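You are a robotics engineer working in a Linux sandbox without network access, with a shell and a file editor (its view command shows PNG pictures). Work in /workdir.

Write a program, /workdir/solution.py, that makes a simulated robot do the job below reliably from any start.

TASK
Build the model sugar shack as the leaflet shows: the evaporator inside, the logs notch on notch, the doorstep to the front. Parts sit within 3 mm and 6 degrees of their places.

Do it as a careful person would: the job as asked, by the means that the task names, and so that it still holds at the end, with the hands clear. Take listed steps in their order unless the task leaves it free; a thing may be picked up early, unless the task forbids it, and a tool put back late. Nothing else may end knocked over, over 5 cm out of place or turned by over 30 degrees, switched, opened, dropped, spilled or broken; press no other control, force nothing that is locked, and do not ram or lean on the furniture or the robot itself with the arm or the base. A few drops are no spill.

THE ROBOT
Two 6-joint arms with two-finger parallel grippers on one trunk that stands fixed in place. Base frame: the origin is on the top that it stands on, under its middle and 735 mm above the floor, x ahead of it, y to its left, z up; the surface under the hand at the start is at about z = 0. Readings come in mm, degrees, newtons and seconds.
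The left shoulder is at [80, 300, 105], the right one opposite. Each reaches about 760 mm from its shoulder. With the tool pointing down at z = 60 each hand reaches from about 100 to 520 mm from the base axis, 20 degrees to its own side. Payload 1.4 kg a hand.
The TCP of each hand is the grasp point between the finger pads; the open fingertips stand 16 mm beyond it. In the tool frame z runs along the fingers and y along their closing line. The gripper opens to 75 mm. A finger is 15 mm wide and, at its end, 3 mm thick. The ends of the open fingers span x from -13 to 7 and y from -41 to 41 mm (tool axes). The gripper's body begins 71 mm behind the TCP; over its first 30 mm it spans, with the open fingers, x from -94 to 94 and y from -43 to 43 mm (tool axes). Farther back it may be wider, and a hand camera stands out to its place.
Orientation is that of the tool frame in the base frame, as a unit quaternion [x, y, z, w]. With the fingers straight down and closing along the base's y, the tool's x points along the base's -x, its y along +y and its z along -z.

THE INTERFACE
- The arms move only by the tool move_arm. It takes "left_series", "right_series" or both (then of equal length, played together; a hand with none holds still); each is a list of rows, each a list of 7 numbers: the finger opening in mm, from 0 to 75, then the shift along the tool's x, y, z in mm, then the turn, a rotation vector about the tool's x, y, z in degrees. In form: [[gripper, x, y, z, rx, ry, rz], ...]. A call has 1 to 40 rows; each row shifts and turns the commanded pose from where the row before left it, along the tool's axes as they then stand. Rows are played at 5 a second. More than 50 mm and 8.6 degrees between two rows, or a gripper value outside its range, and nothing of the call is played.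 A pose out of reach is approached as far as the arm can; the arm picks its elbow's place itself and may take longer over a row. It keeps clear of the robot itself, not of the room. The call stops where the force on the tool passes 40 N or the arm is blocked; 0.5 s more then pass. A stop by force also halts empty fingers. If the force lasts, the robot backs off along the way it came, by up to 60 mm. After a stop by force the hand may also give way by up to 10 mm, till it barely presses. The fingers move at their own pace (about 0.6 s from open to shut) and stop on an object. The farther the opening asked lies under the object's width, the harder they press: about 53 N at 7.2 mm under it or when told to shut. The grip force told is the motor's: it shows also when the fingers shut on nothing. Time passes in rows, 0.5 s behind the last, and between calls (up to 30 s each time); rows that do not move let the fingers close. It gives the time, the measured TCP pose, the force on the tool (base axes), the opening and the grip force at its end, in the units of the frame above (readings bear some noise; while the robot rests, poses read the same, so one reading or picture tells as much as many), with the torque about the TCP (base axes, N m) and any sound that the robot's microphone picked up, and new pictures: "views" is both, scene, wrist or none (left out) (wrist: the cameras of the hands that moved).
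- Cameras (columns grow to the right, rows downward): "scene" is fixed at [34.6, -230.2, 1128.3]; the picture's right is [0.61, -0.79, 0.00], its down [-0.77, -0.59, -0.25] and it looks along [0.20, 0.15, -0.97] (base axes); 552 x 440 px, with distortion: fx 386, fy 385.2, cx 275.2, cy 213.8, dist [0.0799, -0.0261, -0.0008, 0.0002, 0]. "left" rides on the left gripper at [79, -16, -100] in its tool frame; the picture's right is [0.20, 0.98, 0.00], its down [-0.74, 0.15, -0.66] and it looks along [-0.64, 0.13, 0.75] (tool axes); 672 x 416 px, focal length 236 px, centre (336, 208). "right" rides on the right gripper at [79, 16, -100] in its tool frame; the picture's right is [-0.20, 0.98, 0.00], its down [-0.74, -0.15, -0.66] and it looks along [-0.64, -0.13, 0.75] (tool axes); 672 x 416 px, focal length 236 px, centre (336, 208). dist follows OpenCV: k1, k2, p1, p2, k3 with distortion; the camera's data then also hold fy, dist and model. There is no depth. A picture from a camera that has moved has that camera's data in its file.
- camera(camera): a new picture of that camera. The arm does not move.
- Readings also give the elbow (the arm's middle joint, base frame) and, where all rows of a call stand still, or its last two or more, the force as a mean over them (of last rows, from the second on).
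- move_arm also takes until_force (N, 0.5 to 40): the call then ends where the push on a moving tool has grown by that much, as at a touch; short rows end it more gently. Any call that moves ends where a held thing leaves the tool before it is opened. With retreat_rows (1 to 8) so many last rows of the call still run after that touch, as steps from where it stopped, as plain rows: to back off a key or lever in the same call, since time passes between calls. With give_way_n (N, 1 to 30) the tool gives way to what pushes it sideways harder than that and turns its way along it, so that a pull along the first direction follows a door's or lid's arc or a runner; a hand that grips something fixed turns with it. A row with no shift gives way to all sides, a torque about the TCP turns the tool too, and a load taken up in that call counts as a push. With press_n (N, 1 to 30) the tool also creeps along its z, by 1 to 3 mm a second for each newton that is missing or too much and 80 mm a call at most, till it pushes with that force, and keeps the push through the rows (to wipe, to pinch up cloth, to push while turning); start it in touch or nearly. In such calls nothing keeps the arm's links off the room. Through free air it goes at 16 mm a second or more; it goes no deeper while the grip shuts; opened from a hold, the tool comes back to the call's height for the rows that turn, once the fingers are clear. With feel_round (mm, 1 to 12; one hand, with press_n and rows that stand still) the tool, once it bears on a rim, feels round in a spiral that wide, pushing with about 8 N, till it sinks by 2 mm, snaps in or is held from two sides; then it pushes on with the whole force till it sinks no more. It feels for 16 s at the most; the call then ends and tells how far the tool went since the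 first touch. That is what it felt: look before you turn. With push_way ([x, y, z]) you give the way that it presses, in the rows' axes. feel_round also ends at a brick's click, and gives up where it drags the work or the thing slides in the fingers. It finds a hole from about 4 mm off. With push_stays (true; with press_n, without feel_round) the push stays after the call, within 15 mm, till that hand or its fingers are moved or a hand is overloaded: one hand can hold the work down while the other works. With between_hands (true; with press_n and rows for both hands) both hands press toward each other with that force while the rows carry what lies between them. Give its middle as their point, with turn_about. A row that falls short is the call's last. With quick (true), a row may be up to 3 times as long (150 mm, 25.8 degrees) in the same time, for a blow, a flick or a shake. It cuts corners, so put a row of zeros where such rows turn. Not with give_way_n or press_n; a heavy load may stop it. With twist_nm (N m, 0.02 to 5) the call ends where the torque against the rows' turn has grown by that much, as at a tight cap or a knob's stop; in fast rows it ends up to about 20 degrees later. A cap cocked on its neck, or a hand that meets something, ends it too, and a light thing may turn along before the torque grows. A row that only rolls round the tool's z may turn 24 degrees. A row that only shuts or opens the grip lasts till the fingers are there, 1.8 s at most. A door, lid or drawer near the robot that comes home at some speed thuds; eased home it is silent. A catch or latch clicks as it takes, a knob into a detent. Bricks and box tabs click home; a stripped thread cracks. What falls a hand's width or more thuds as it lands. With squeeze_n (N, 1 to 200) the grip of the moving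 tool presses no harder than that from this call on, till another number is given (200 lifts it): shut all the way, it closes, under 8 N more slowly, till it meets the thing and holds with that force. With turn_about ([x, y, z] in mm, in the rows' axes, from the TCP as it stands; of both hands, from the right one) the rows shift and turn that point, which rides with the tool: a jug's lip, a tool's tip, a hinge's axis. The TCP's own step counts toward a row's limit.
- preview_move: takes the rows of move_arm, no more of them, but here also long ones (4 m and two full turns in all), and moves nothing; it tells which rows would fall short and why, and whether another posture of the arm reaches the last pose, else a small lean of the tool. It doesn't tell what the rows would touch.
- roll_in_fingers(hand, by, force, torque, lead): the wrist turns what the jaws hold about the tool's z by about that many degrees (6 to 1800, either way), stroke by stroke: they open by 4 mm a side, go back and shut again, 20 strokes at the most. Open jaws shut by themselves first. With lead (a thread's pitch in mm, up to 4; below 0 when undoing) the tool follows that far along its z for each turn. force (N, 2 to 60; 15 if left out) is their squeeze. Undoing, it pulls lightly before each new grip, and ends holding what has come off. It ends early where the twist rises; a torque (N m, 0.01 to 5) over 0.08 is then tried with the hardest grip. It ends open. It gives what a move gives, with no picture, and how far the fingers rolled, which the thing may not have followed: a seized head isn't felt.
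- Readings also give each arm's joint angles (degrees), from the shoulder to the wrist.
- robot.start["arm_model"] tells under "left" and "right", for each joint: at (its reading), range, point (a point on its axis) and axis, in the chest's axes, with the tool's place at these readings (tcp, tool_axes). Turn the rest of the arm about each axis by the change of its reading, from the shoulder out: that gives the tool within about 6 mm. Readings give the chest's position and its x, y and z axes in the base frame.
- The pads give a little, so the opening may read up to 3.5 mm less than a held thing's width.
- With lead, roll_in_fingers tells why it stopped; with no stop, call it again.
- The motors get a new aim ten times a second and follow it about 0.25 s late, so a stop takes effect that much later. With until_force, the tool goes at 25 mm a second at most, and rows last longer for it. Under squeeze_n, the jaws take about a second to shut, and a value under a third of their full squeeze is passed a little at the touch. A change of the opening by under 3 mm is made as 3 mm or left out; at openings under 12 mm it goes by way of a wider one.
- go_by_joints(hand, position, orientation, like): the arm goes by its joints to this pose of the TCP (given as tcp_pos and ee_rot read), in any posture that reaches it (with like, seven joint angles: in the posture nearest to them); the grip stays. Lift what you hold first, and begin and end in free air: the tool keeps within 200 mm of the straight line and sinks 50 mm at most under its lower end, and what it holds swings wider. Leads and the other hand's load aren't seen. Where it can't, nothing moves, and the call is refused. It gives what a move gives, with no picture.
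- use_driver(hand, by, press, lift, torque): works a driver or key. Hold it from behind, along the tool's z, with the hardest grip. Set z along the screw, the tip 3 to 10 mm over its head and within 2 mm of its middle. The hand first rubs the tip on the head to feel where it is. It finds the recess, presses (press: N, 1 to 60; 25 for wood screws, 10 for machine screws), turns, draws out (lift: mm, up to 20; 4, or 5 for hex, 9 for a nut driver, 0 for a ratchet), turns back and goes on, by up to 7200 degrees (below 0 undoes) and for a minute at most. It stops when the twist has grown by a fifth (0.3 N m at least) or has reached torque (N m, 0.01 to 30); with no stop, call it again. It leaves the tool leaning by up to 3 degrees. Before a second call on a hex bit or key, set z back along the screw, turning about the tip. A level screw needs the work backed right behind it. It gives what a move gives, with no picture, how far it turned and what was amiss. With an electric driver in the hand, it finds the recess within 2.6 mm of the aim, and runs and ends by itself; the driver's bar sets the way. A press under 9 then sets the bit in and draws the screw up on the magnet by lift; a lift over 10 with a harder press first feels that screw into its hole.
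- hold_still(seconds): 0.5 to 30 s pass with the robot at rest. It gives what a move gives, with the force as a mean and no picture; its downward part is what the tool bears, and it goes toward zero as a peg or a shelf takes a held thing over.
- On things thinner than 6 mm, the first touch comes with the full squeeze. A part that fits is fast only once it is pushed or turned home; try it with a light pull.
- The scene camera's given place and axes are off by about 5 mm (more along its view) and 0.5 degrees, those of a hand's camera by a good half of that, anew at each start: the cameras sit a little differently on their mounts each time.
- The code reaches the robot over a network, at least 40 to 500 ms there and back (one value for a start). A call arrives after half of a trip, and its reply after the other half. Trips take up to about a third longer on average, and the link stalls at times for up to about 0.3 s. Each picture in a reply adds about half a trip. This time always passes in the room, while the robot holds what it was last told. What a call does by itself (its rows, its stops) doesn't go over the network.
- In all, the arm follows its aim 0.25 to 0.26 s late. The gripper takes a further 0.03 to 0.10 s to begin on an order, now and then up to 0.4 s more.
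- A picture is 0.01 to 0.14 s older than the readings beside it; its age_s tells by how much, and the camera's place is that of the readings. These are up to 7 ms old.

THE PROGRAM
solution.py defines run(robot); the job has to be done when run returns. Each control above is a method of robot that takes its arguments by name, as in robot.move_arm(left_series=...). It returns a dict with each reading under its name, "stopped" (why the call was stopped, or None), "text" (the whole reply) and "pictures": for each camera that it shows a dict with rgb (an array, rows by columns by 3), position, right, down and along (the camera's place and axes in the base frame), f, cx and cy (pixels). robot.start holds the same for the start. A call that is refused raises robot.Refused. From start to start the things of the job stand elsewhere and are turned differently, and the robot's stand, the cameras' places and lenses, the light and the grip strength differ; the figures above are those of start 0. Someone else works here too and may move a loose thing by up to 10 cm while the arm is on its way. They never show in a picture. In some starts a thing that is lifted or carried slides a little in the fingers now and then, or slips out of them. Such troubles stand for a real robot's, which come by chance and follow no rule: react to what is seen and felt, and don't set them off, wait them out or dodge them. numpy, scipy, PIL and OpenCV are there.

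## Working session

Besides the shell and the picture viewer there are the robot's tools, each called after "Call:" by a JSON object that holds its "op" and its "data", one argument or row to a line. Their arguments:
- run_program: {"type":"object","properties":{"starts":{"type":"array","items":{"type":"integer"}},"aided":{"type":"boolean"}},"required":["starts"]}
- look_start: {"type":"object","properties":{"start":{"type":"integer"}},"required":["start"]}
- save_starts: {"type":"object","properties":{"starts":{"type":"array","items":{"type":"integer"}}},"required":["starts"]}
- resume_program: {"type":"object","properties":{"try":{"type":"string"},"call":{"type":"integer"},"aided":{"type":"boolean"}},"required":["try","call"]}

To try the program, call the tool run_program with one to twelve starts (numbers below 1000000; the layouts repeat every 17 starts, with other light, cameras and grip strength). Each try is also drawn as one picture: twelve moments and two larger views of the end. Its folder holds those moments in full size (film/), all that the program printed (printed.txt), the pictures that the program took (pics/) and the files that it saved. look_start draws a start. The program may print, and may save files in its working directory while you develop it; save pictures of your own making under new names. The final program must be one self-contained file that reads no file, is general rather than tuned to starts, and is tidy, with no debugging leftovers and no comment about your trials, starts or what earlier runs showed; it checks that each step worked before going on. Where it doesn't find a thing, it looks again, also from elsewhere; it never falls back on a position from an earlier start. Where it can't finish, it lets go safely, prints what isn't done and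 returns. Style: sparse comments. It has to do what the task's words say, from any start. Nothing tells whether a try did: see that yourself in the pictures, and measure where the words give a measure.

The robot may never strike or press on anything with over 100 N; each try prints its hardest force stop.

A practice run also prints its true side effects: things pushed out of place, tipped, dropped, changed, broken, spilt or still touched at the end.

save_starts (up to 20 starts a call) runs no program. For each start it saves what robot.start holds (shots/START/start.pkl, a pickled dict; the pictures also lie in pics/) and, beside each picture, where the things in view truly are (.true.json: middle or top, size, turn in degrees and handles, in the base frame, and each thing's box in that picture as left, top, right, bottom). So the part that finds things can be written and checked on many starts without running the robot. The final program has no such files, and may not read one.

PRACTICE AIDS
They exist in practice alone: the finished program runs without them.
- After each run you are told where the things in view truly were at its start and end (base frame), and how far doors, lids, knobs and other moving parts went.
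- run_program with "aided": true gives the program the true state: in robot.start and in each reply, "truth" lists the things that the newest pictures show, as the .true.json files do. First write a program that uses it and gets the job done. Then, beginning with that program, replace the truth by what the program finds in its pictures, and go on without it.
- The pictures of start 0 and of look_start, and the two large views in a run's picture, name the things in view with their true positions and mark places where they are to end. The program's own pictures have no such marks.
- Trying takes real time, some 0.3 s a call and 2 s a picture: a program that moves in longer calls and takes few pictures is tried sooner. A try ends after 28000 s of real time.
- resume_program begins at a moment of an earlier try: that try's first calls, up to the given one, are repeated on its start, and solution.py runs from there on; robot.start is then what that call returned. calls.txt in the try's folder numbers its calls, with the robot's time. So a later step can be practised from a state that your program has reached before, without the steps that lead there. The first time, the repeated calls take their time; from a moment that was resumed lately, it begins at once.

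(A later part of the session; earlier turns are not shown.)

```bash
cd /workdir; grep -n "STEP 1[6-9]" runs/027_start109/trace.txt; awk '/STEP 16/,0' runs/027_start109/trace.txt | cut -c1-220 | head -150
```

```text
1274:STEP 16 roof t711 call 731
1324:STEP 16 roof t751 call 764
1397:STEP 17 cupola t798 call 807
1474:STEP 18 barrel t839 call 854
1490:STEP 18 barrel t853 call 861
1561:STEP 19 chimney t897 call 906
1600:STEP 19 chimney t927 call 929
1644:STEP 19 chimney t965 call 956
STEP 16 roof t711 call 731
 PLAN roof right cost 0.1 at [ 454. -214.   -0.] grasp [19.  0. 63.] w 22 22.0 tilt 10 spot [ 227. -159.   -0.] cpu 0.6
   nudge z418.2 err [ 0.44 -0.51  1.71  0.29 -0.01 -0.03] dq [ 0.21 -0.   -0.29  0.02  0.19  0.  ] lag [ 0.17 -0.62 -0.48 -0.02  0.39  0.41]
  travel left t718 1 to [178. 603. 420.] q [-70. -12.  62.  62.  90.   0.] err [ 0.44 -0.51  1.71]
   nudge z91.9 err [ 0.84  0.05  0.3   0.05 -0.13  0.  ] dq [ 0.03  0.05 -0.15 -0.04  0.02  0.03] lag [-0.2   0.69  0.65  0.48  0.38  0.33]
  travel right t724 1 to [ 450. -232.   92.] q [-12.  28.  76.  72. 100.  66.] err [0.84 0.05 0.3 ]
  grip 42.0 -> 42.0 0
  PIC 833_right.png off 1 mm 0 deg 
  look #124 right call 737 shift [-0.05 -0.6  -0.26  0.13 -0.03 -0.52] roo0.95 cup0.93 bar0.93 + [] - [] ? []
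       base shift rel tool [-2.53 -1.06 -0.22 -0.13  0.02  0.48]
   nudge z82.1 err [ 0.48  0.18 -0.    0.14 -0.14  0.02] dq [ 0.04 -0.05  0.07 -0.18  0.12  0.04] lag [-0.04 -0.01  0.56 -0.42 -0.46  0.32]
   nudge z74.7 err [ 0.81 -0.32 -1.05 -0.06 -0.11  0.01] dq [ 0.03  0.1   0.09 -0.28 -0.08  0.05] lag [-0.03  0.57  0.54 -0.32 -0.38 -0.05]
   nudge z69.1 err [ 0.94 -0.22  0.41 -0.04 -0.22  0.01] dq [ 0.02 -0.01 -0.08 -0.11 -0.08  0.04] lag [-0.02 -0.05  0.65 -0.42  0.08 -0.04]
   nudge z64.8 err [-0.05 -0.43 -1.03 -0.11  0.11  0.02] dq [ 0.02  0.12  0.06 -0.04 -0.08  0.05] lag [-0.02  0.54  0.49 -0.46  0.08 -0.05]
  grip 12 -> 21 0
   nudge z67.2 err [ 0.25  0.09  0.93  0.03 -0.15  0.01] dq [-0.   -0.11 -0.04  0.    0.    0.  ] lag [ 0.   -0.67 -0.6   0.49 -0.   -0.  ]
   nudge z71.8 err [ 0.54  0.12  0.8   0.03 -0.12 -0.01] dq [ 0.   -0.01 -0.17  0.06  0.   -0.01] lag [-0.   -0.05 -0.51  0.48 -0.    0.01]
   nudge z77.8 err [ 0.05  0.02  1.72  0.04 -0.16 -0.01] dq [-0.   -0.17 -0.13  0.14  0.   -0.01] lag [ 0.   -0.61 -0.59  0.45 -0.    0.01]
   nudge z85.6 err [-0.32 -0.09  0.37 -0.03  0.13 -0.  ] dq [ 0.    0.06 -0.17  0.25 -0.    0.  ] lag [-0.    0.6  -0.6   0.35  0.   -0.  ]
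  PIC 844_right.png off 3 mm 1 deg 
       held fit m0.94 n211 px0.00 tool-axes shift [ 0.41  0.17 -2.26 -0.04 -0.11  0.12] belief shift [ 0.08  0.08 -1.59 -0.05 -0.08  0.1 ]
       held fit m0.96 n212 px0.00 tool-axes shift [ 0.71  0.23 -2.91 -0.06 -0.02  0.13] belief shift [ 0.08  0.08 -1.59 -0.05 -0.08  0.1 ]
       held fit m0.95 n212 px0.00 tool-axes shift [ 0.73  0.24 -2.93 -0.05 -0.01  0.13] belief shift [ 0.08  0.08 -1.59 -0.05 -0.08  0.1 ]
  look #125 right call 747 shift [ 0.22  0.32 -3.74 -0.01  0.56 -0.21] bar0.95 roo0.94 + [] - [] ? []
       base shift rel tool [-0.13 -0.77  2.37  0.01 -0.56  0.23]
 PUT call 747
   nudge z84.2 err [ 0.62  0.33  0.83  0.07 -0.13 -0.02] dq [ 0.02 -0.   -0.19  0.05 -0.03 -0.  ] lag [ 0.14 -0.62  0.64 -0.44 -0.36  0.35]
  travel right t739 4 to [ 205. -156.   85.] q [-41. -13. 124.  67.  82. -71.] err [0.62 0.33 0.83]
  PIC 847_right.png off 2 mm 0 deg 
       held fit m0.47 n211 px2.27 tool-axes shift [ 0.93  0.02  0.52  0.3  -0.67 -0.16] belief shift [ 4.72 -0.1   4.24  0.09  3.69 -0.  ]
       held fit m0.94 n212 px4.59 tool-axes shift [ 4.71 -0.13  4.26  0.1   3.69 -0.  ] belief shift [ 4.72 -0.1   4.24  0.09  3.69 -0.  ]
       held fit m0.94 n212 px4.59 tool-axes shift [ 4.71 -0.15  4.28  0.12  3.7   0.  ] belief shift [ 4.72 -0.1   4.24  0.09  3.69 -0.  ]
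  look #126 right call 750 shift [-0.48  0.14 -2.43 -0.34  0.12 -0.11] lea0.96 chi0.95 roo0.94 + [] - [] ? []
       base shift rel tool [ 0.31  0.55  3.67  0.34 -0.12  0.11]
   nudge z88.1 err [-0.03  0.59  1.58  0.18 -0.38  0.03] dq [-0.23 -0.33 -0.12  0.09 -0.15 -0.2 ] lag [-0.17 -0.49 -0.46  0.44 -0.43 -0.35]
   nudge z81.6 err [ 0.04  0.01 -0.05  0.07 -0.12 -0.06] dq [-0.02 -0.12  0.1  -0.09 -0.04 -0.09] lag [ 0.2   0.66  0.53 -0.51  0.39  0.41]
   nudge z76.3 err [ 0.76  0.59  0.78  0.23 -0.29 -0.07] dq [-0.   -0.17 -0.05 -0.14 -0.04 -0.07] lag [ 0.    0.67  0.62 -0.43  0.04  0.07]
   nudge z72.1 err [ 0.2   0.03 -0.35  0.03 -0.08 -0.07] dq [ 0.   -0.02  0.09 -0.14 -0.04 -0.06] lag [-0.    0.52  0.46 -0.38  0.04  0.06]
   nudge z67.1 err [ 0.78  0.49  0.58  0.19 -0.26 -0.07] dq [ 0.02 -0.13 -0.03 -0.15 -0.04 -0.05] lag [-0.02  0.62  0.58 -0.41  0.04  0.05]
   nudge z66.1 err [ 0.63  0.33  0.98  0.13 -0.19 -0.07] dq [ 0.03 -0.11 -0.14  0.03 -0.04 -0.04] lag [-0.03  0.59  0.56 -0.39  0.04  0.04]
   nudge z65.4 err [ 0.36  0.05  1.01  0.08 -0.14 -0.07] dq [ 0.03 -0.13 -0.14  0.12 -0.04 -0.04] lag [-0.03  0.6   0.56 -0.5   0.04  0.04]
  felt 0.6 err [ 0.36  0.05  0.31  0.08 -0.14 -0.07]
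  grip 40 -> 40.0 0
   nudge z69.9 err [ 0.44  0.5   1.13  0.11 -0.11 -0.  ] dq [-0.01 -0.05 -0.22  0.11  0.   -0.01] lag [ 0.01 -0.55 -0.43  0.4  -0.    0.01]
   nudge z74.6 err [ 0.1   0.29  0.16 -0.04  0.05  0.  ] dq [-0.03  0.13 -0.13  0.08  0.01 -0.03] lag [ 0.03 -0.71 -0.52  0.46 -0.01  0.03]
   nudge z80.6 err [ 0.42  0.51  1.75  0.22 -0.17 -0.05] dq [ 0.02 -0.17 -0.27  0.17  0.04 -0.04] lag [ 0.13 -0.58 -0.46  0.43 -0.04  0.04]
   nudge z88.4 err [-0.32 -0.14  0.36 -0.07  0.13 -0.06] dq [-0.    0.06 -0.13  0.23  0.03 -0.07] lag [ 0.   -0.12 -0.64  0.37 -0.03  0.07]
  PIC 862_right.png off 1 mm 0 deg 
  look #127 right call 764 shift [0.08 0.69 0.65 0.07 0.05 0.22] lea0.89 roo0.92 bar0.94 chi0.96 + [] - [] ? []
       base shift rel tool [ 1.24 -1.14 -0.74 -0.07 -0.05 -0.15]
STEP 16 roof t751 call 764
 PLAN roof left cost 0.4 at [ 220. -166.   -0.] grasp [20.  0. 63.] w 22 22.0 tilt 20 spot None cpu 0.0
   nudge z431.9 err [-0.5   0.52  2.41 -0.39 -0.19 -0.01] dq [ 0.1  -0.09 -0.27 -0.08  0.1  -0.  ] lag [ 0.17  0.69 -0.5   0.46  0.4   0.33]
  travel right t756 1 to [ 166. -606.  434.] q [ 70. -12.  62.  62.  90.  -0.] err [-0.5   0.52  2.41]
   nudge z91.5 err [ 0.03  0.3  -1.78  0.27  0.01  0.03] dq [0.02 0.21 0.01 0.05 0.07 0.02] lag [ 0.16  0.59 -0.64  0.36  0.32  0.32]
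  travel left t765 1 to [ 203. -154.   90.] q [ 76.  41.  54.  66. 105.  40.] err [ 0.03  0.3  -1.78]
  grip 42.0 -> 42.0 0
  PIC 868_left.png off 3 mm 0 deg 
  look #128 left call 770 shift [ 0.76  0.71 -3.04  0.16  0.37 -0.03] roo0.94 bar1.00 chi0.98 + [] - [] ? []
       base shift rel tool [-0.25 -0.91  3.21 -0.15 -0.37  0.03]
   nudge z91.5 err [-0.07 -0.2   1.74 -0.2  -0.07 -0.05] dq [ 0.01 -0.17 -0.08  0.03  0.   -0.03] lag [ 0.18 -0.7  -0.53  0.39  0.39  0.37]
   nudge z81.9 err [ 0.31 -0.39  1.46 -0.3  -0.1  -0.05] dq [-0.03 -0.24  0.12 -0.21 -0.   -0.07] lag [ 0.03 -0.6   0.51 -0.39  0.    0.07]
   nudge z74.5 err [ 0.59 -0.37 -1.11 -0.02 -0.02 -0.04] dq [-0.05  0.1   0.09 -0.24 -0.01 -0.1 ] lag [ 0.2   0.62  0.54 -0.36  0.01  0.1 ]
   nudge z68.8 err [-0.55 -1.18  1.81 -0.38 -0.13 -0.22] dq [ 0.1  -0.22  0.01 -0.23 -0.01 -0.12] lag [ 0.17 -0.63  0.62 -0.33  0.01  0.12]
   nudge z64.5 err [ 0.16  0.07 -1.32  0.17  0.02 -0.11] dq [-0.01  0.18 -0.01 -0.02 -0.01 -0.13] lag [-0.15  0.56  0.59 -0.47  0.01  0.13]
  grip 12 -> 21 0
   nudge z66.7 err [-0.15 -0.15  0.81 -0.05 -0.01 -0.01] dq [ 0.02 -0.02 -0.14  0.12  0.    0.01] lag [-0.02 -0.04 -0.54  0.39 -0.   -0.01]
   nudge z71.4 err [-0.2   0.   -0.89  0.16  0.04  0.  ] dq [ 0.03  0.19 -0.15  0.13  0.01  0.02] lag [-0.03  0.52 -0.56  0.4  -0.01 -0.02]
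   nudge z77.4 err [ 0.01 -0.25  4.04 -0.37 -0.08  0.05] dq [-0.01 -0.33 -0.31  0.27 -0.    0.05] lag [-0.14 -0.51 -0.46  0.33  0.   -0.05]
   nudge z85.2 err [-0.25  0.57 -0.78  0.25  0.08  0.07] dq [ 0.01  0.15 -0.11  0.25  0.01  0.08] lag [-0.01  0.65 -0.66  0.35 -0.01 -0.08]
  PIC 880_left.png off 4 mm 0 deg 
       held fit m0.95 n227 px0.00 tool-axes shift [-1.73 -0.24 -1.28 -0.04  0.04  0.02] belief shift [-1.53 -0.17 -1.07 -0.01 -0.03  0.  ]
       held fit m0.94 n228 px0.00 tool-axes shift [-1.8  -0.21 -1.43 -0.01 -0.04  0.  ] belief shift [-1.53 -0.17 -1.07 -0.01 -0.03  0.  ]
       held fit m0.94 n228 px0.00 tool-axes shift [-1.8  -0.23 -1.43 -0.03 -0.04  0.01] belief shift [-1.53 -0.17 -1.07 -0.01 -0.03  0.  ]
  look #129 left call 781 shift [-0.34  1.86 -3.63  0.33  0.    0.2 ] chi0.96 roo0.95 + [] - [] ? []
       base shift rel tool [ 0.94 -2.71  2.61 -0.33 -0.01 -0.19]
 PUT call 781
   nudge z162.8 err [-0.04 -0.09  0.38  0.01 -0.03  0.02] dq [ 0.03  0.01 -0.1   0.08  0.04  0.03] lag [ 0.17  0.61 -0.55 -0.44 -0.41 -0.39]
  travel left t779 4 to [289.  29. 163.] q [53.  9. 85. 63. 98. 17.] err [-0.04 -0.09  0.38]
  PIC 883_left.png off 2 mm 0 deg 
       held fit m0.97 n228 px0.20 tool-axes shift [-0.19  0.   -0.42 -0.   -0.05  0.02] belief shift [0. 0. 0. 0. 0. 0.]
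  look #130 left call 784 shift [-1.82  0.75 -1.19  0.06 -0.05  0.19] lea0.87 cup0.92 bar0.99 chi0.94 + [] - [] ? []
       base shift rel tool [ 1.68 -0.98  1.19 -0.06  0.05 -0.19]
   nudge z162.8 err [ 0.63 -0.48  0.2  -0.01 -0.09  0.01] dq [ 0.    0.12 -0.18 -0.01  0.07 -0.01] lag [-0.19  0.52 -0.46  0.39 -0.44 -0.36]
   nudge z155.3 err [ 0.43  0.08  0.57 -0.12 -0.18  0.01] dq [-0.03 -0.14  0.07 -0.14  0.06 -0.04] lag [ 0.03 -0.61  0.56 -0.46 -0.06  0.04]
  PIC 887_left.png off 4 mm 1 deg 
       held fit m0.94 n228 px0.09 tool-axes shift [-0.22 -0.04 -0.34 -0.01  0.02  0.04] belief shift [0. 0. 0. 0. 0. 0.]
       held fit m0.95 n228 px0.13 tool-axes shift [-0.23 -0.03 -0.44 -0.01 -0.01  0.03] belief shift [0. 0. 0. 0. 0. 0.]
       held fit m0.95 n228 px0.13 tool-axes shift [-0.23 -0.04 -0.44 -0.02 -0.01  0.04] belief shift [0. 0. 0. 0. 0. 0.]
  look #131 left call 787 shift [-1.61  0.69 -2.62  0.25  0.46 -0.02] lea0.99 cup0.90 bar1.00 chi0.96 + [] - [] ? []
       base shift rel tool [ 2.84 -1.34  2.79 -0.25 -0.46  0.02]
   nudge z153.8 err [-0.39  0.18  0.15 -0.01  0.05  0.02] dq [ 0.01 -0.05  0.02  0.06 -0.04  0.04] lag [-0.01 -0.01 -0.56 -0.44  0.38 -0.04]
   nudge z152.3 err [ 0.38 -0.75  1.   -0.2  -0.1   0.01] dq [ 0.   -0.   -0.19 -0.03 -0.04  0.03] lag [-0.   -0.06  0.63 -0.39  0.04 -0.03]
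   nudge z152.3 err [ 0.38 -0.75  1.   -0.2  -0.1   0.01] dq [ 0.   -0.   -0.19 -0.03 -0.04  0.03] lag [-0.   -0.06  0.6   0.03  0.04 -0.03]
   nudge z152.3 err [-0.03 -0.22  0.14 -0.07  0.    0.01] dq [ 0.   -0.02 -0.01 -0.04 -0.04  0.03] lag [-0.   -0.04  0.53  0.04  0.04 -0.03]
   nudge z150.3 err [-0.08 -0.08  0.14 -0.01  0.05  0.02] dq [-0.    0.03 -0.07  0.07 -0.04  0.03] lag [ 0.   -0.09  0.54 -0.5   0.04 -0.03]
   nudge z148.3 err [-0.15 -0.01 -0.24 -0.02  0.05  0.01] dq [-0.   -0.01  0.07 -0.04 -0.05  0.02] lag [ 0.   -0.69  0.42 -0.41  0.05 -0.02]
   nudge z146.3 err [ 0.45 -0.57  0.66 -0.12 -0.04  0.02] dq [-0.03  0.06 -0.2   0.02 -0.05  0.01] lag [ 0.03 -0.12  0.66 -0.45  0.05 -0.01]
   nudge z144.3 err [ 0.25 -0.31  1.3  -0.22 -0.12  0.01] dq [-0.03 -0.13 -0.11 -0.02 -0.05  0.  ] lag [ 0.03 -0.58  0.62 -0.42  0.05 -0.  ]
   nudge z142.3 err [ 0.03  0.12 -0.02 -0.01  0.05  0.02] dq [-0.04  0.01 -0.01  0.03 -0.05 -0.01] lag [ 0.04  0.57  0.5  -0.46  0.05  0.01]
   nudge z140.8 err [ 0.22 -0.09 -0.14 -0.04  0.03  0.02] dq [-0.04  0.03  0.   -0.05 -0.05 -0.01] lag [ 0.19 -0.09  0.44 -0.37  0.05  0.01]
   nudge z140.1 err [-0.54 -0.89  0.34 -0.05  0.01 -0.17] dq [ 0.14  0.05 -0.13  0.04 -0.05 -0.02] lag [ 0.13 -0.11  0.53 -0.4   0.05  0.02]
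  felt -0.3 err [-0.55 -0.88 -0.36 -0.05  0.01 -0.17]
  PIC 904_left.png off 2 mm 0 deg 
       held fit m0.94 n227 px0.09 tool-axes shift [-0.2  -0.11 -0.33  0.01  0.02  0.06] belief shift [0. 0. 0. 0. 0. 0.]
       held fit m0.94 n228 px0.13 tool-axes shift [-0.23 -0.09 -0.42  0.02 -0.03  0.04] belief shift [0. 0. 0. 0. 0. 0.]
       held fit m0.94 n228 px0.13 tool-axes shift [-0.23 -0.11 -0.43  0.01 -0.02  0.05] belief shift [0. 0. 0. 0. 0. 0.]
  look #132 left call 799 shift [ 0.59  1.28  0.29 -0.   -0.02  0.13] lea0.81 cup0.86 bar1.00 chi0.96 + [] - [] ? []
       base shift rel tool [-0.66 -1.3  -0.29  0.    0.02 -0.13]
  LOWER True err [0.04 0.4  0.03] [-0.08 -0.05 -0.01 -0.04]
  grip 40 -> 40.0 0
   nudge z144.1 err [ 0.09 -0.24  0.73 -0.09 -0.07 -0.  ] dq [ 0.01 -0.05 -0.09  0.02  0.01  0.01] lag [-0.01 -0.01 -0.58  0.47 -0.01 -0.01]
   nudge z148.4 err [ 0.19 -0.41  0.85 -0.04 -0.04  0.01] dq [ 0.02  0.06 -0.25  0.14  0.01  0.03] lag [-0.02  0.53 -0.45  0.4  -0.01 -0.03]
   nudge z153.8 err [-0.1  -0.32  1.   -0.1  -0.08  0.  ] dq [ 0.04 -0.05 -0.15  0.08  0.02  0.05] lag [-0.04  0.63 -0.59  0.49 -0.02 -0.05]
   nudge z160.8 err [ 0.01 -0.35  0.97 -0.02 -0.04  0.03] dq [ 0.04  0.05 -0.28  0.19  0.04  0.07] lag [-0.19  0.68 -0.49  0.41 -0.04 -0.07]
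   nudge z169.7 err [-0.3   0.39 -0.19  0.17  0.14  0.11] dq [ 0.    0.1  -0.11  0.25  0.04  0.1 ] lag [-0.16  0.52 -0.66  0.35 -0.04 -0.1 ]
  PIC 912_left.png off 1 mm 0 deg 
  look #133 left call 807 shift [ 0.22 -0.64  1.78 -0.24 -0.23 -0.16] lea0.88 cup0.86 bar1.00 chi0.96 + [] - [] ? []
       base shift rel tool [-0.89  1.41 -1.87  0.24  0.23  0.16]
  CHECK True m0.94 s0.482 n213 share 1.0 [ 0.21  0.06 -0.11  0.01 -0.22 -0.42]
  CHECK True m0.94 s0.482 n213 share 1.0 [ 0.22  0.06 -0.12  0.   -0.23 -0.42]
  CHECK True m0.94 s0.482 n213 share 1.0 [ 0.22  0.06 -0.12  0.01 -0.23 -0.42]
  SEATS 13:-0.7,-0.5,-0.6 14:-0.5,-0.7,-0.1 15:-0.0,0.6,-0.1 16:0.2,0.1,-0.1
STEP 17 cupola t798 call 807
 PLAN cupola left cost 0.4 at [497.  63.  -0.] grasp [ 1.  0. 23.] w 36 36.0 tilt 20 spot None cpu 0.0
   nudge z58.7 err [ 0.57  0.23 -1.58  0.11  0.09  0.07] dq [-0.03  0.28 -0.15 -0.    0.06  0.02] lag [-0.18  0.55  0.54  0.   -0.06 -0.37]
  travel left t801 4 to [497.  64.  57.] q [ 30.  43.  60.  55.  85. -22.] err [ 0.57  0.23 -1.58]
  grip 56.0 -> 56.0 0
  PIC 916_left.png off 1 mm 0 deg 
  look #134 left call 811 shift [ 0.   -1.42 -0.7   0.12 -0.14 -0.16] cup0.98 + [] - [] ? []
       base shift rel tool [-0.02  0.77  1.28 -0.13  0.14  0.16]
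   nudge z58.7 err [ 0.74 -0.17  1.8  -0.11 -0.36 -0.16] dq [-0.01 -0.23  0.03 -0.16  0.02 -0.18] lag [-0.16 -0.68  0.49  0.53 -0.38  0.18]
   nudge z48.2 err [ 0.69  0.04 -1.68  0.04 -0.01 -0.06] dq [-0.03  0.21  0.03 -0.21  0.01 -0.1 ] lag [ 0.03  0.56  0.6  -0.39 -0.01  0.43]
   nudge z40.0 err [ 1.09 -0.27  2.1  -0.17 -0.4  -0.09] dq [-0.03 -0.23 -0.02 -0.18  0.   -0.12] lag [ 0.18 -0.61  0.65 -0.42 -0.    0.12]
   nudge z33.6 err [ 0.2   0.06 -2.47  0.09  0.1  -0.11] dq [-0.01  0.26  0.09 -0.21 -0.01 -0.13] lag [ 0.16  0.52  0.52 -0.37  0.01  0.13]
   nudge z28.6 err [ 0.73 -0.17  2.14 -0.14 -0.33 -0.12] dq [-0.02 -0.25  0.   -0.09 -0.01 -0.14] lag [ 0.02 -0.59  0.53 -0.42  0.01  0.14]
   nudge z24.7 err [ 0.63  0.06 -0.89  0.02 -0.03 -0.11] dq [-0.03  0.16 -0.08 -0.08 -0.02 -0.15] lag [ 0.03  0.62  0.58 -0.4   0.02  0.15]
   nudge z22.7 err [ 0.95 -0.15  1.94 -0.13 -0.3  -0.12] dq [-0.04 -0.18 -0.08 -0.05 -0.02 -0.15] lag [ 0.04 -0.66  0.53 -0.35  0.02  0.15]
   nudge z22.7 err [ 0.34  0.21 -1.7   0.08  0.09 -0.11] dq [-0.03  0.25 -0.06 -0.05 -0.02 -0.15] lag [0.03 0.49 0.45 0.05 0.02 0.15]
   nudge z22.7 err [ 1.06 -0.28  2.98 -0.19 -0.41 -0.12] dq [-0.03 -0.31 -0.09 -0.05 -0.02 -0.15] lag [ 0.03 -0.57  0.02  0.05  0.02  0.15]
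   nudge z22.7 err [ 0.49  0.16 -0.39  0.01 -0.03 -0.11] dq [-0.04  0.09 -0.07 -0.03 -0.02 -0.15] lag [0.04 0.68 0.46 0.03 0.02 0.15]
  grip 26 -> 35 0
   nudge z24.6 err [ 0.14 -0.22  2.02 -0.09 -0.17 -0.01] dq [ 0.01 -0.23 -0.04  0.07  0.    0.01] lag [-0.01 -0.63 -0.58  0.42 -0.   -0.01]
   nudge z29.2 err [-0.18 -0.07  0.11  0.05  0.08 -0.  ] dq [ 0.02  0.07 -0.16  0.19  0.    0.01] lag [-0.02  0.65 -0.5   0.33 -0.   -0.01]
   nudge z35.2 err [ 0.12 -0.42  2.5  -0.11 -0.21 -0.01] dq [ 0.03 -0.25 -0.11  0.11  0.01  0.02] lag [-0.03 -0.63 -0.59  0.44 -0.01 -0.02]
   nudge z43.0 err [ 0.15 -0.41  0.05  0.01  0.01  0.01] dq [ 0.04  0.11 -0.2   0.1   0.02  0.04] lag [-0.19  0.62 -0.57  0.5  -0.02 -0.04]
  PIC 927_left.png off 1 mm 0 deg 
       held fit m0.94 n163 px0.00 tool-axes shift [-0.44 -0.1  -0.42 -0.19  0.08  0.28] belief shift [-0.38 -0.06 -0.36 -0.13  0.08  0.2 ]
       held fit m0.94 n165 px0.00 tool-axes shift [-0.47 -0.09 -0.48 -0.16  0.01  0.23] belief shift [-0.38 -0.06 -0.36 -0.13  0.08  0.2 ]
       held fit m0.95 n162 px0.00 tool-axes shift [-0.45 -0.11 -0.51 -0.21  0.01  0.3 ] belief shift [-0.38 -0.06 -0.36 -0.13  0.08  0.2 ]
```

```bash
cd /workdir; sed -n 1424,1565p runs/027_start109/trace.txt | cut -c1-200
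```

```text
  look #135 left call 827 shift [-0.8   0.37 -0.12 -0.03  0.04  0.37] cup0.94 + [] - [] ? []
       base shift rel tool [ 0.53  0.89 -0.05  0.03 -0.04 -0.36]
 PUT call 827
   nudge z178.3 err [ 0.45 -0.14  1.11 -0.19 -0.16  0.2 ] dq [-0.04 -0.09 -0.11 -0.03  0.06  0.16] lag [-0.17 -0.66  0.58 -0.38 -0.06 -0.16]
  travel left t819 5 to [305.  19. 179.] q [52. 13. 75. 68. 98. 16.] err [ 0.45 -0.14  1.11]
  PIC 930_left.png off 3 mm 1 deg 
       held fit m0.97 n165 px3.08 tool-axes shift [ 0.88 -0.35  0.98  0.38 -0.58 -0.38] belief shift [ 0.58 -0.17  1.51  0.3  -0.68 -0.25]
  look #136 left call 830 shift [-1.77  1.18 -1.55  0.2   0.53  0.04] lea0.96 bar0.98 chi0.97 cup0.97 + [] - [] ? []
       base shift rel tool [ 3.43 -1.82  1.55 -0.2  -0.53 -0.05]
   nudge z180.0 err [ 0.65 -0.08 -0.14  0.13 -0.06 -0.05] dq [-0.02  0.17 -0.19  0.07  0.1  -0.11] lag [ 0.18  0.64 -0.58  0.53  0.29 -0.26]
   nudge z172.5 err [ 0.33  0.48  0.99 -0.08 -0.22 -0.06] dq [-0.04 -0.2   0.06 -0.08  0.08 -0.13] lag [ 0.19 -0.62  0.57 -0.52 -0.08  0.13]
  PIC 933_left.png off 3 mm 1 deg 
       held fit m0.94 n170 px0.18 tool-axes shift [ 0.04 -0.15 -0.08  0.34 -0.02 -0.16] belief shift [0. 0. 0. 0. 0. 0.]
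       held fit m0.94 n169 px0.18 tool-axes shift [ 0.03 -0.13 -0.07  0.26 -0.04 -0.12] belief shift [0. 0. 0. 0. 0. 0.]
       held fit m0.93 n170 px0.19 tool-axes shift [ 0.07 -0.21 -0.14  0.46 -0.02 -0.19] belief shift [0. 0. 0. 0. 0. 0.]
  look #137 left call 833 shift [-0.08 -0.73 -2.93  0.36  0.43  0.13] lea0.99 bar0.98 chi0.97 + [] - [] ? []
       base shift rel tool [ 1.37 -0.35  2.9  -0.36 -0.43 -0.13]
   nudge z169.5 err [ 0.22 -0.31  0.72 -0.16 -0.14  0.09] dq [ 0.01 -0.09 -0.03 -0.09  0.04  0.09] lag [-0.01 -0.72  0.58 -0.41 -0.04 -0.09]
   nudge z169.5 err [ 0.3  -0.31  0.63 -0.15 -0.14  0.1 ] dq [ 0.   -0.07 -0.02 -0.1   0.05  0.09] lag [-0.    0.68 -0.05  0.1  -0.05 -0.09]
   nudge z169.5 err [ 0.52 -0.55 -1.2   0.08  0.05  0.1 ] dq [ 0.    0.22 -0.02 -0.1   0.04  0.09] lag [-0.    0.5  -0.05  0.46 -0.04 -0.09]
   nudge z169.5 err [-0.2   0.16  1.73 -0.22 -0.19  0.08] dq [ 0.01 -0.27 -0.02  0.    0.04  0.09] lag [-0.01 -0.48 -0.05  0.47 -0.04 -0.09]
   nudge z169.5 err [ 0.03 -0.03  0.33 -0.03 -0.04  0.09] dq [ 0.01 -0.02 -0.04  0.02  0.04  0.09] lag [-0.01  0.66 -0.03 -0.02 -0.04 -0.09]
   nudge z167.5 err [ 0.12 -0.1   1.95 -0.26 -0.23  0.09] dq [-0.   -0.23 -0.12  0.    0.04  0.09] lag [ 0.   -0.49  0.61 -0.44 -0.04 -0.09]
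   nudge z165.5 err [ 0.27 -0.11  0.04 -0.04 -0.05  0.1 ] dq [-0.01 -0.   -0.   -0.06  0.04  0.08] lag [ 0.01  0.61  0.51 -0.38 -0.04 -0.08]
   nudge z163.5 err [ 0.22 -0.09  1.17 -0.18 -0.16  0.05] dq [-0.02 -0.15 -0.05 -0.05  0.02  0.04] lag [ 0.02 -0.57  0.53 -0.38 -0.02 -0.04]
   nudge z161.5 err [ 0.21  0.16 -0.25  0.05  0.02  0.03] dq [-0.03  0.04 -0.    0.01  0.01 -0.01] lag [ 0.03  0.56  0.49 -0.44 -0.01  0.01]
   nudge z159.5 err [ 0.12  0.29  0.75 -0.09 -0.09  0.03] dq [-0.04 -0.13  0.01 -0.01  0.01 -0.01] lag [ 0.19 -0.6   0.47 -0.43 -0.01  0.01]
   nudge z158.0 err [-0.38 -0.42 -0.21  0.03  0.02 -0.1 ] dq [ 0.09  0.05 -0.02  0.01 -0.   -0.01] lag [ 0.18  0.55  0.47 -0.42  0.    0.01]
   nudge z157.3 err [-0.08 -0.44  2.11 -0.26 -0.24 -0.08] dq [ 0.05 -0.22 -0.16  0.01  0.01 -0.02] lag [-0.21 -0.5   0.57 -0.39 -0.01  0.02]
  felt 1.7 err [-0.08 -0.43  1.41 -0.26 -0.23 -0.08]
  PIC 947_left.png off 1 mm 0 deg 
       held fit m0.90 n168 px0.15 tool-axes shift [ 0.12 -0.18 -0.15  0.28  0.05 -0.17] belief shift [0. 0. 0. 0. 0. 0.]
       held fit m0.91 n168 px0.14 tool-axes shift [ 0.13 -0.15 -0.15  0.22  0.07 -0.13] belief shift [0. 0. 0. 0. 0. 0.]
       held fit m0.90 n169 px0.16 tool-axes shift [ 0.19 -0.22 -0.17  0.37  0.12 -0.22] belief shift [0. 0. 0. 0. 0. 0.]
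  look #138 left call 846 shift [ 0.14  0.5  -0.45  0.06 -0.    0.14] lea0.97 bar1.00 chi0.98 + [] - [] ? []
       base shift rel tool [-0.14 -0.66  0.45 -0.06  0.   -0.14]
  LOWER True err [0.06 0.07 1.18] [ 0.96 -0.2  -0.24  0.06]
  grip 54 -> 54.0 0
   nudge z162.7 err [ 0.13 -0.34  0.24 -0.05 -0.03 -0.01] dq [ 0.02  0.03 -0.08 -0.   -0.    0.01] lag [-0.02  0.58 -0.64  0.53  0.   -0.01]
   nudge z167.8 err [-0.09 -0.18 -0.14  0.1   0.08  0.  ] dq [ 0.03  0.14 -0.17  0.16  0.01  0.03] lag [-0.03  0.48 -0.6   0.43 -0.01 -0.03]
   nudge z174.5 err [ 0.01 -0.15  0.42  0.01 -0.01  0.03] dq [ 0.02  0.06 -0.17  0.12  0.03  0.04] lag [-0.17  0.56 -0.6   0.48 -0.03 -0.04]
   nudge z183.3 err [-0.27  0.05 -0.2   0.17  0.12  0.04] dq [ 0.04  0.15 -0.18  0.24  0.04  0.07] lag [-0.19  0.52 -0.59  0.36 -0.04 -0.07]
   nudge z194.9 err [0.56 0.44 0.36 0.03 0.02 0.22] dq [-0.11  0.08 -0.19  0.16  0.04  0.1 ] lag [-0.17  0.64 -0.58  0.44 -0.04 -0.1 ]
  PIC 956_left.png off 2 mm 0 deg 
  look #139 left call 854 shift [-0.6  -0.57 -0.68 -0.   -0.   -0.3 ] lea0.95 bar1.00 chi0.94 + [] - [] ? []
       base shift rel tool [0.57 0.57 0.68 0.   0.   0.3 ]
  CHECK True m0.95 s0.461 n171 share 1.0 [-0.18 -0.42  0.53 -0.08  0.39  0.05]
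  CHECK True m0.95 s0.461 n171 share 1.0 [-0.45 -0.5   0.8  -0.16  0.52  0.05]
  CHECK True m0.95 s0.459 n171 share 1.0 [-0.45 -0.5   0.8  -0.17  0.52  0.05]
  SEATS 14:-0.5,-0.7,-0.1 15:-0.0,0.6,-0.1 16:0.4,-0.1,-0.4 17:0.1,-0.3,0.3
STEP 18 barrel t839 call 854
 PLAN barrel right cost 0.7 at [ 338. -207.    0.] grasp [ 2.  1. 31.] w 26 26.0 tilt 30 spot None cpu 0.5
   nudge z418.6 err [-0.15 -0.08  1.11  0.17 -0.05  0.02] dq [-0.01  0.01 -0.19  0.    0.01 -0.  ] lag [ 0.01 -0.6  -0.42  0.38  0.39 -0.37]
  travel left t846 3 to [177. 604. 420.] q [-70. -12.  62.  62.  90.  -0.] err [-0.15 -0.08  1.11]
   nudge z67.4 err [-0.09 -0.17 -0.61  0.01  0.2  -0.04] dq [ 0.03  0.17 -0.03  0.06 -0.01 -0.01] lag [-0.21  0.51  0.53 -0.44  0.41 -0.34]
  travel right t851 1 to [ 338. -210.   67.] q [  6.  14. 114.  62. 120. -72.] err [-0.09 -0.17 -0.61]
  grip 46.0 -> 46.0 0
  PIC 962_right.png off 2 mm 1 deg 
  look #140 right call 860 shift [ 0.93 -2.26 -2.11  0.01 -0.14  0.57] bar0.80 + [] - [] ? []
       base shift rel tool [ 1.2   2.59  2.15 -0.01  0.14 -0.58]
 TROUBLE the barrel is not where it was call 860
 SEARCH ['barrel']
  PIC 966_right.png off 0 mm 0 deg 
  look #141 right call 861 shift [-0.79 -0.43 -1.03  0.04  0.13 -0.07] lea0.95 bar0.95 + [] - [] ? []
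       base shift rel tool [ 1.16  0.22  0.86 -0.04 -0.13  0.07]
 searched; missing [] t853 [('lea', 560, 34), ('lon', 324, 46), ('sho', 260, 46), ('sho', 352, -12), ('cup', 306, 18), ('lon', 287, -11), ('sho', 260, 47), ('sho', 260, 46), ('gab', 351, -12), ('roo',
STEP 18 barrel t853 call 861
 PLAN barrel right cost 1.0 at [ 338. -207.    0.] grasp [-2. -1. 31.] w 26 26.0 tilt 30 spot None cpu 0.8
  grip 46.0 -> 46.0 0
   nudge z75.4 err [ 0.3   0.3  -0.02 -0.04 -0.13  0.04] dq [-0.06  0.03 -0.02 -0.07 -0.11 -0.05] lag [-0.11  0.66  0.51  0.5  -0.29  0.41]
  travel right t860 1 to [ 338. -205.   75.] q [-40.  23. 100.  75.  65.  58.] err [ 0.3   0.3  -0.02]
  PIC 970_right.png off 2 mm 1 deg 
  look #142 right call 865 shift [-0.4  -0.3  -2.08  0.1   0.54  0.56] bar0.83 + [] - [] ? []
   nudge z61.9 err [ 0.28  0.34 -1.01  0.08 -0.09 -0.09] dq [ 0.    0.11  0.04 -0.24  0.03 -0.09] lag [-0.    0.67  0.59 -0.36 -0.37 -0.34]
   nudge z51.6 err [ 0.09  0.   -1.35  0.03 -0.05 -0.09] dq [ 0.02  0.12  0.14 -0.29  0.01 -0.07] lag [-0.02  0.61  0.48 -0.31 -0.01  0.07]
   nudge z43.8 err [ 0.18 -0.02 -1.35 -0.03  0.03 -0.09] dq [ 0.03  0.22  0.03 -0.18  0.01 -0.06] lag [-0.03  0.48  0.5  -0.42 -0.01  0.06]
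   nudge z37.9 err [ 0.18  0.3  -0.4   0.02 -0.05 -0.02] dq [-0.02  0.08 -0.03 -0.08 -0.01 -0.05] lag [-0.12  0.58  0.52 -0.46  0.01  0.05]
   nudge z33.4 err [ 0.21  0.28 -0.21  0.03 -0.07 -0.01] dq [-0.02  0.04 -0.02 -0.08 -0.01 -0.04] lag [ 0.02  0.63  0.49 -0.43  0.01  0.04]
   nudge z31.4 err [ 0.65  0.59  0.15  0.02 -0.07 -0.02] dq [-0.01  0.11 -0.22  0.05 -0.02 -0.04] lag [ 0.01  0.51  0.64 -0.46  0.02  0.04]
  grip 16 -> 25 0
   nudge z34.5 err [-0.36 -0.2   0.75  0.05 -0.04 -0.  ] dq [-0.01 -0.2   0.08  0.06  0.02 -0.  ] lag [ 0.01 -0.58 -0.66  0.42 -0.02  0.  ]
   nudge z39.0 err [ 0.24  0.35  0.99  0.14 -0.13 -0.01] dq [-0.01 -0.16 -0.09  0.07  0.02 -0.02] lag [ 0.01 -0.6  -0.53  0.45 -0.02  0.02]
   nudge z44.9 err [ 0.08  0.26  0.85  0.1  -0.1  -0.01] dq [-0.02 -0.14 -0.06  0.07  0.01 -0.03] lag [ 0.02 -0.65 -0.57  0.5  -0.01  0.03]
   nudge z52.5 err [-0.21  0.17  0.98  0.04 -0.03  0.  ] dq [-0.04 -0.13 -0.07  0.17  0.03 -0.03] lag [ 0.04 -0.68 -0.61  0.43 -0.03  0.03]
   nudge z62.3 err [-0.02  0.14  1.26  0.15 -0.13 -0.06] dq [ 0.   -0.22 -0.07  0.11  0.04 -0.05] lag [ 0.15 -0.63 -0.67  0.49 -0.04  0.05]
   nudge z75.0 err [ 0.42  0.72  2.25  0.36 -0.36 -0.06] dq [-0.02 -0.37 -0.21  0.1   0.06 -0.08] lag [ 0.02 -0.49 -0.56  0.5  -0.06  0.08]
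  PIC 987_right.png off 4 mm 1 deg 
       held fit m0.89 n97 px0.00 tool-axes shift [ 0.7  -0.03 -0.64 -0.08  0.26 -0.06] belief shift [ 0.47 -0.04 -0.48 -0.04  0.15 -0.03]
       held fit m0.90 n101 px0.00 tool-axes shift [ 1.41  0.01 -1.36 -0.02  0.48 -0.01] belief shift [ 0.47 -0.04 -0.48 -0.04  0.15 -0.03]
       held fit m0.90 n102 px0.00 tool-axes shift [ 1.46  0.03 -1.43 -0.04  0.47 -0.01] belief shift [ 0.47 -0.04 -0.48 -0.04  0.15 -0.03]
  look #143 right call 879 shift [ 3.79  1.37 -1.41  0.66 -0.51  0.3 ] lea0.98 bar0.89 + [] - [] ? []
 PUT call 879
   nudge z67.6 err [-0.18  0.65  0.19 -0.03 -0.01  0.04] dq [-0.04  0.14 -0.26  0.15 -0.01  0.  ] lag [ 0.04  0.65 -0.51  0.42 -0.35 -0.33]
  travel right t877 4 to [221.  72.  68.] q [-83.  36.  80.  71.  62.  79.] err [-0.18  0.65  0.19]
  PIC 991_right.png off 1 mm 1 deg 
       held fit m0.83 n97 px0.18 tool-axes shift [ 0.15  0.01 -0.33 -0.02  0.07 -0.01] belief shift [-1.26 -0.01 -1.53  0.01 -2.8   0.  ]
       held fit m0.90 n98 px0.63 tool-axes shift [-1.19 -0.01 -1.71  0.01 -2.87  0.01] belief shift [-1.26 -0.01 -1.53  0.01 -2.8   0.  ]
       held fit m0.89 n98 px0.67 tool-axes shift [-1.41  0.02 -1.69 -0.01 -3.14 -0.01] belief shift [-1.26 -0.01 -1.53  0.01 -2.8   0.  ]
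  look #144 right call 882 shift [-1.21 -0.84 -0.76  0.41  0.55  0.09] bar0.89 + [] - [] ? []
   nudge z66.8 err [-0.26 -0.22 -2.15 -0.3  -0.16 -0.05] dq [-0.09  0.37  0.03 -0.01 -0.17 -0.19] lag [-0.2   0.55 -0.65  0.49 -0.41 -0.36]
   nudge z66.8 err [-0.18  0.08  0.84  0.14  0.02  0.02] dq [-0.02 -0.15  0.02 -0.01  0.03  0.01] lag [ 0.17 -0.7  -0.09  0.01  0.32  0.31]
   nudge z62.0 err [ 0.2  -0.35 -0.73 -0.01  0.09 -0.04] dq [ 0.06 -0.01  0.15 -0.14  0.09  0.04] lag [ 0.16 -0.05  0.48 -0.46 -0.09  0.34]
   nudge z57.8 err [-0.01  0.48 -0.19  0.09  0.02  0.03] dq [-0.    0.03 -0.04 -0.1   0.03  0.03] lag [ 0.18 -0.09  0.58 -0.45 -0.38  0.31]
  PIC 995_right.png off 1 mm 0 deg 
       held fit m0.66 n94 px0.23 tool-axes shift [-0.07  0.06  0.29  0.04  0.    0.03] belief shift [0. 0. 0. 0. 0. 0.]
       held fit m0.69 n94 px0.42 tool-axes shift [-0.59  0.02  1.21  0.01  0.19  0.  ] belief shift [0. 0. 0. 0. 0. 0.]
       held fit m0.73 n94 px0.53 tool-axes shift [-0.71  0.01  1.56  0.    0.31  0.  ] belief shift [0. 0. 0. 0. 0. 0.]
  look #145 right call 887 shift [-0.83 -0.51 -0.8   0.01  0.16 -0.14]  + [] - [] ? []
   nudge z56.3 err [-0.35  0.55  0.03  0.16 -0.01 -0.09] dq [-0.05  0.05 -0.12 -0.01  0.02 -0.16] lag [ 0.2   0.62  0.51 -0.37 -0.39  0.16]
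   nudge z54.8 err [ 0.46 -0.42  0.15  0.12  0.01 -0.23] dq [ 0.09 -0.04  0.01  0.    0.05 -0.16] lag [ 0.18 -0.02  0.54 -0.4  -0.05  0.16]
   nudge z54.8 err [-0.06 -0.21  0.14  0.11  0.01 -0.15] dq [ 0.01 -0.04  0.02  0.    0.04 -0.16] lag [-0.17 -0.02 -0.09 -0.   -0.04  0.16]
   nudge z52.8 err [ 0.07  0.56  0.08  0.18 -0.01 -0.15] dq [ 0.01  0.07 -0.17 -0.01  0.02 -0.16] lag [-0.01  0.62  0.58 -0.41 -0.02  0.16]
   nudge z50.8 err [-0.   -0.72 -1.36 -0.19  0.03 -0.15] dq [ 0.02  0.17  0.06  0.04  0.03 -0.15] lag [-0.02  0.5   0.51 -0.45 -0.03  0.15]
   nudge z48.8 err [ 0.11 -0.01 -0.06  0.07  0.01 -0.15] dq [ 0.03  0.04 -0.07  0.03  0.03 -0.14] lag [-0.03 -0.1   0.48 -0.45 -0.03  0.14]
   nudge z46.8 err [ 0.13  0.26  0.25  0.16  0.   -0.15] dq [ 0.03  0.01 -0.11  0.01  0.03 -0.14] lag [-0.03  0.67  0.54 -0.43 -0.03  0.14]
   nudge z44.8 err [ 0.24  0.7   0.24  0.23 -0.02 -0.14] dq [ 0.03  0.05 -0.18 -0.03  0.02 -0.13] lag [-0.03  0.63  0.62 -0.39 -0.02  0.13]
   nudge z44.1 err [ 0.17  0.43  0.53  0.2  -0.01 -0.14] dq [ 0.03 -0.01 -0.15  0.02  0.03 -0.13] lag [-0.03 -0.05  0.57 -0.38 -0.03  0.13]
  felt -0.1 err [ 0.17  0.43 -0.17  0.2  -0.01 -0.14]
  PIC 1008_right.png off 1 mm 0 deg 
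       held fit m0.63 n85 px0.19 tool-axes shift [-0.01  0.06  0.26  0.06  0.14  0.04] belief shift [ 1.09 -0.01  1.79  0.03  2.82  0.02]
       held fit m0.64 n82 px0.49 tool-axes shift [0.73 0.   1.77 0.03 2.26 0.02] belief shift [ 1.09 -0.01  1.79  0.03  2.82  0.02]
       held fit m0.68 n79 px0.57 tool-axes shift [3.94 0.06 2.68 0.05 6.89 0.05] belief shift [ 1.09 -0.01  1.79  0.03  2.82  0.02]
  look #146 right call 897 shift [-0.71 -0.81  0.02 -0.26  0.02 -0.  ] bar0.68 + [] - [] ? []
  LOWER True err [-0.18 -0.5  -0.43] [-1.22 -0.88 -2.69 -0.15]
  grip 37 -> 37.0 0
   nudge z48.6 err [ 0.02  0.4   1.88  0.25 -0.03 -0.01] dq [ 0.   -0.23 -0.11  0.09  0.   -0.02] lag [-0.   -0.61 -0.5   0.4  -0.    0.02]
   nudge z53.8 err [-0.14  0.09  1.99  0.22 -0.02 -0.01] dq [-0.01 -0.28 -0.05  0.11  0.01 -0.03] lag [ 0.01 -0.53 -0.57  0.41 -0.01  0.03]
   nudge z60.6 err [-0.25  0.11  1.55  0.06 -0.   -0.  ] dq [-0.03 -0.12 -0.18  0.26  0.01 -0.04] lag [ 0.03 -0.69 -0.5   0.32 -0.01  0.04]
   nudge z69.7 err [-0.31 -0.19  1.64  0.11 -0.02 -0.01] dq [-0.04 -0.21 -0.05  0.17 -0.   -0.06] lag [ 0.19 -0.65 -0.68  0.43  0.    0.06]
   nudge z81.7 err [ 0.55  0.17  3.07  0.43 -0.05 -0.17] dq [ 0.09 -0.32 -0.24  0.18  0.01 -0.1 ] lag [ 0.18 -0.53 -0.53  0.42 -0.01  0.1 ]
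   nudge z97.7 err [ 0.06 -0.22  2.35  0.27 -0.04 -0.13] dq [ 0.02 -0.25 -0.16  0.22  0.01 -0.13] lag [-0.17 -0.59 -0.61  0.38 -0.01  0.13]
  PIC 1017_right.png off 2 mm 0 deg 
  look #147 right call 906 shift [ 0.71 -0.25 -1.2  -0.16  0.03  0.07]  + [] - [] ? []
  CHECK True m0.71 s0.268 n79 share 1.0 [ 1.82 -0.8   0.17  0.14  0.28  0.  ]
  CHECK True m0.80 s0.281 n79 share 1.0 [0.28 0.13 0.6  1.67 2.88 0.03]
  CHECK True m0.83 s0.304 n64 share 1.0 [ 1.72 -7.46 -3.25 -8.93  0.79  0.32]
  SEATS 15:-0.0,0.6,-0.1 16:0.5,0.0,-0.4 17:-0.1,-0.1,0.4 18:0.0,0.0,0.0
STEP 19 chimney t897 call 906
 PLAN chimney right cost 1.6 at [ 250. -385.    0.] grasp [-2.  1. 83.] w 13 13.0 tilt 30 spot None cpu 0.1
  grip 33.0 -> 33.0 0
   nudge z129.4 err [ 0.28 -0.11  0.25  0.03 -0.11 -0.04] dq [ 0.02  0.01 -0.03 -0.01  0.11  0.01] lag [-0.18 -0.07  0.52  0.01  0.37  0.32]
  travel right t909 4 to [ 234. -408.  130.] q [ 63.  -5. 118.  81. 117. -58.] err [ 0.28 -0.11  0.25]
```

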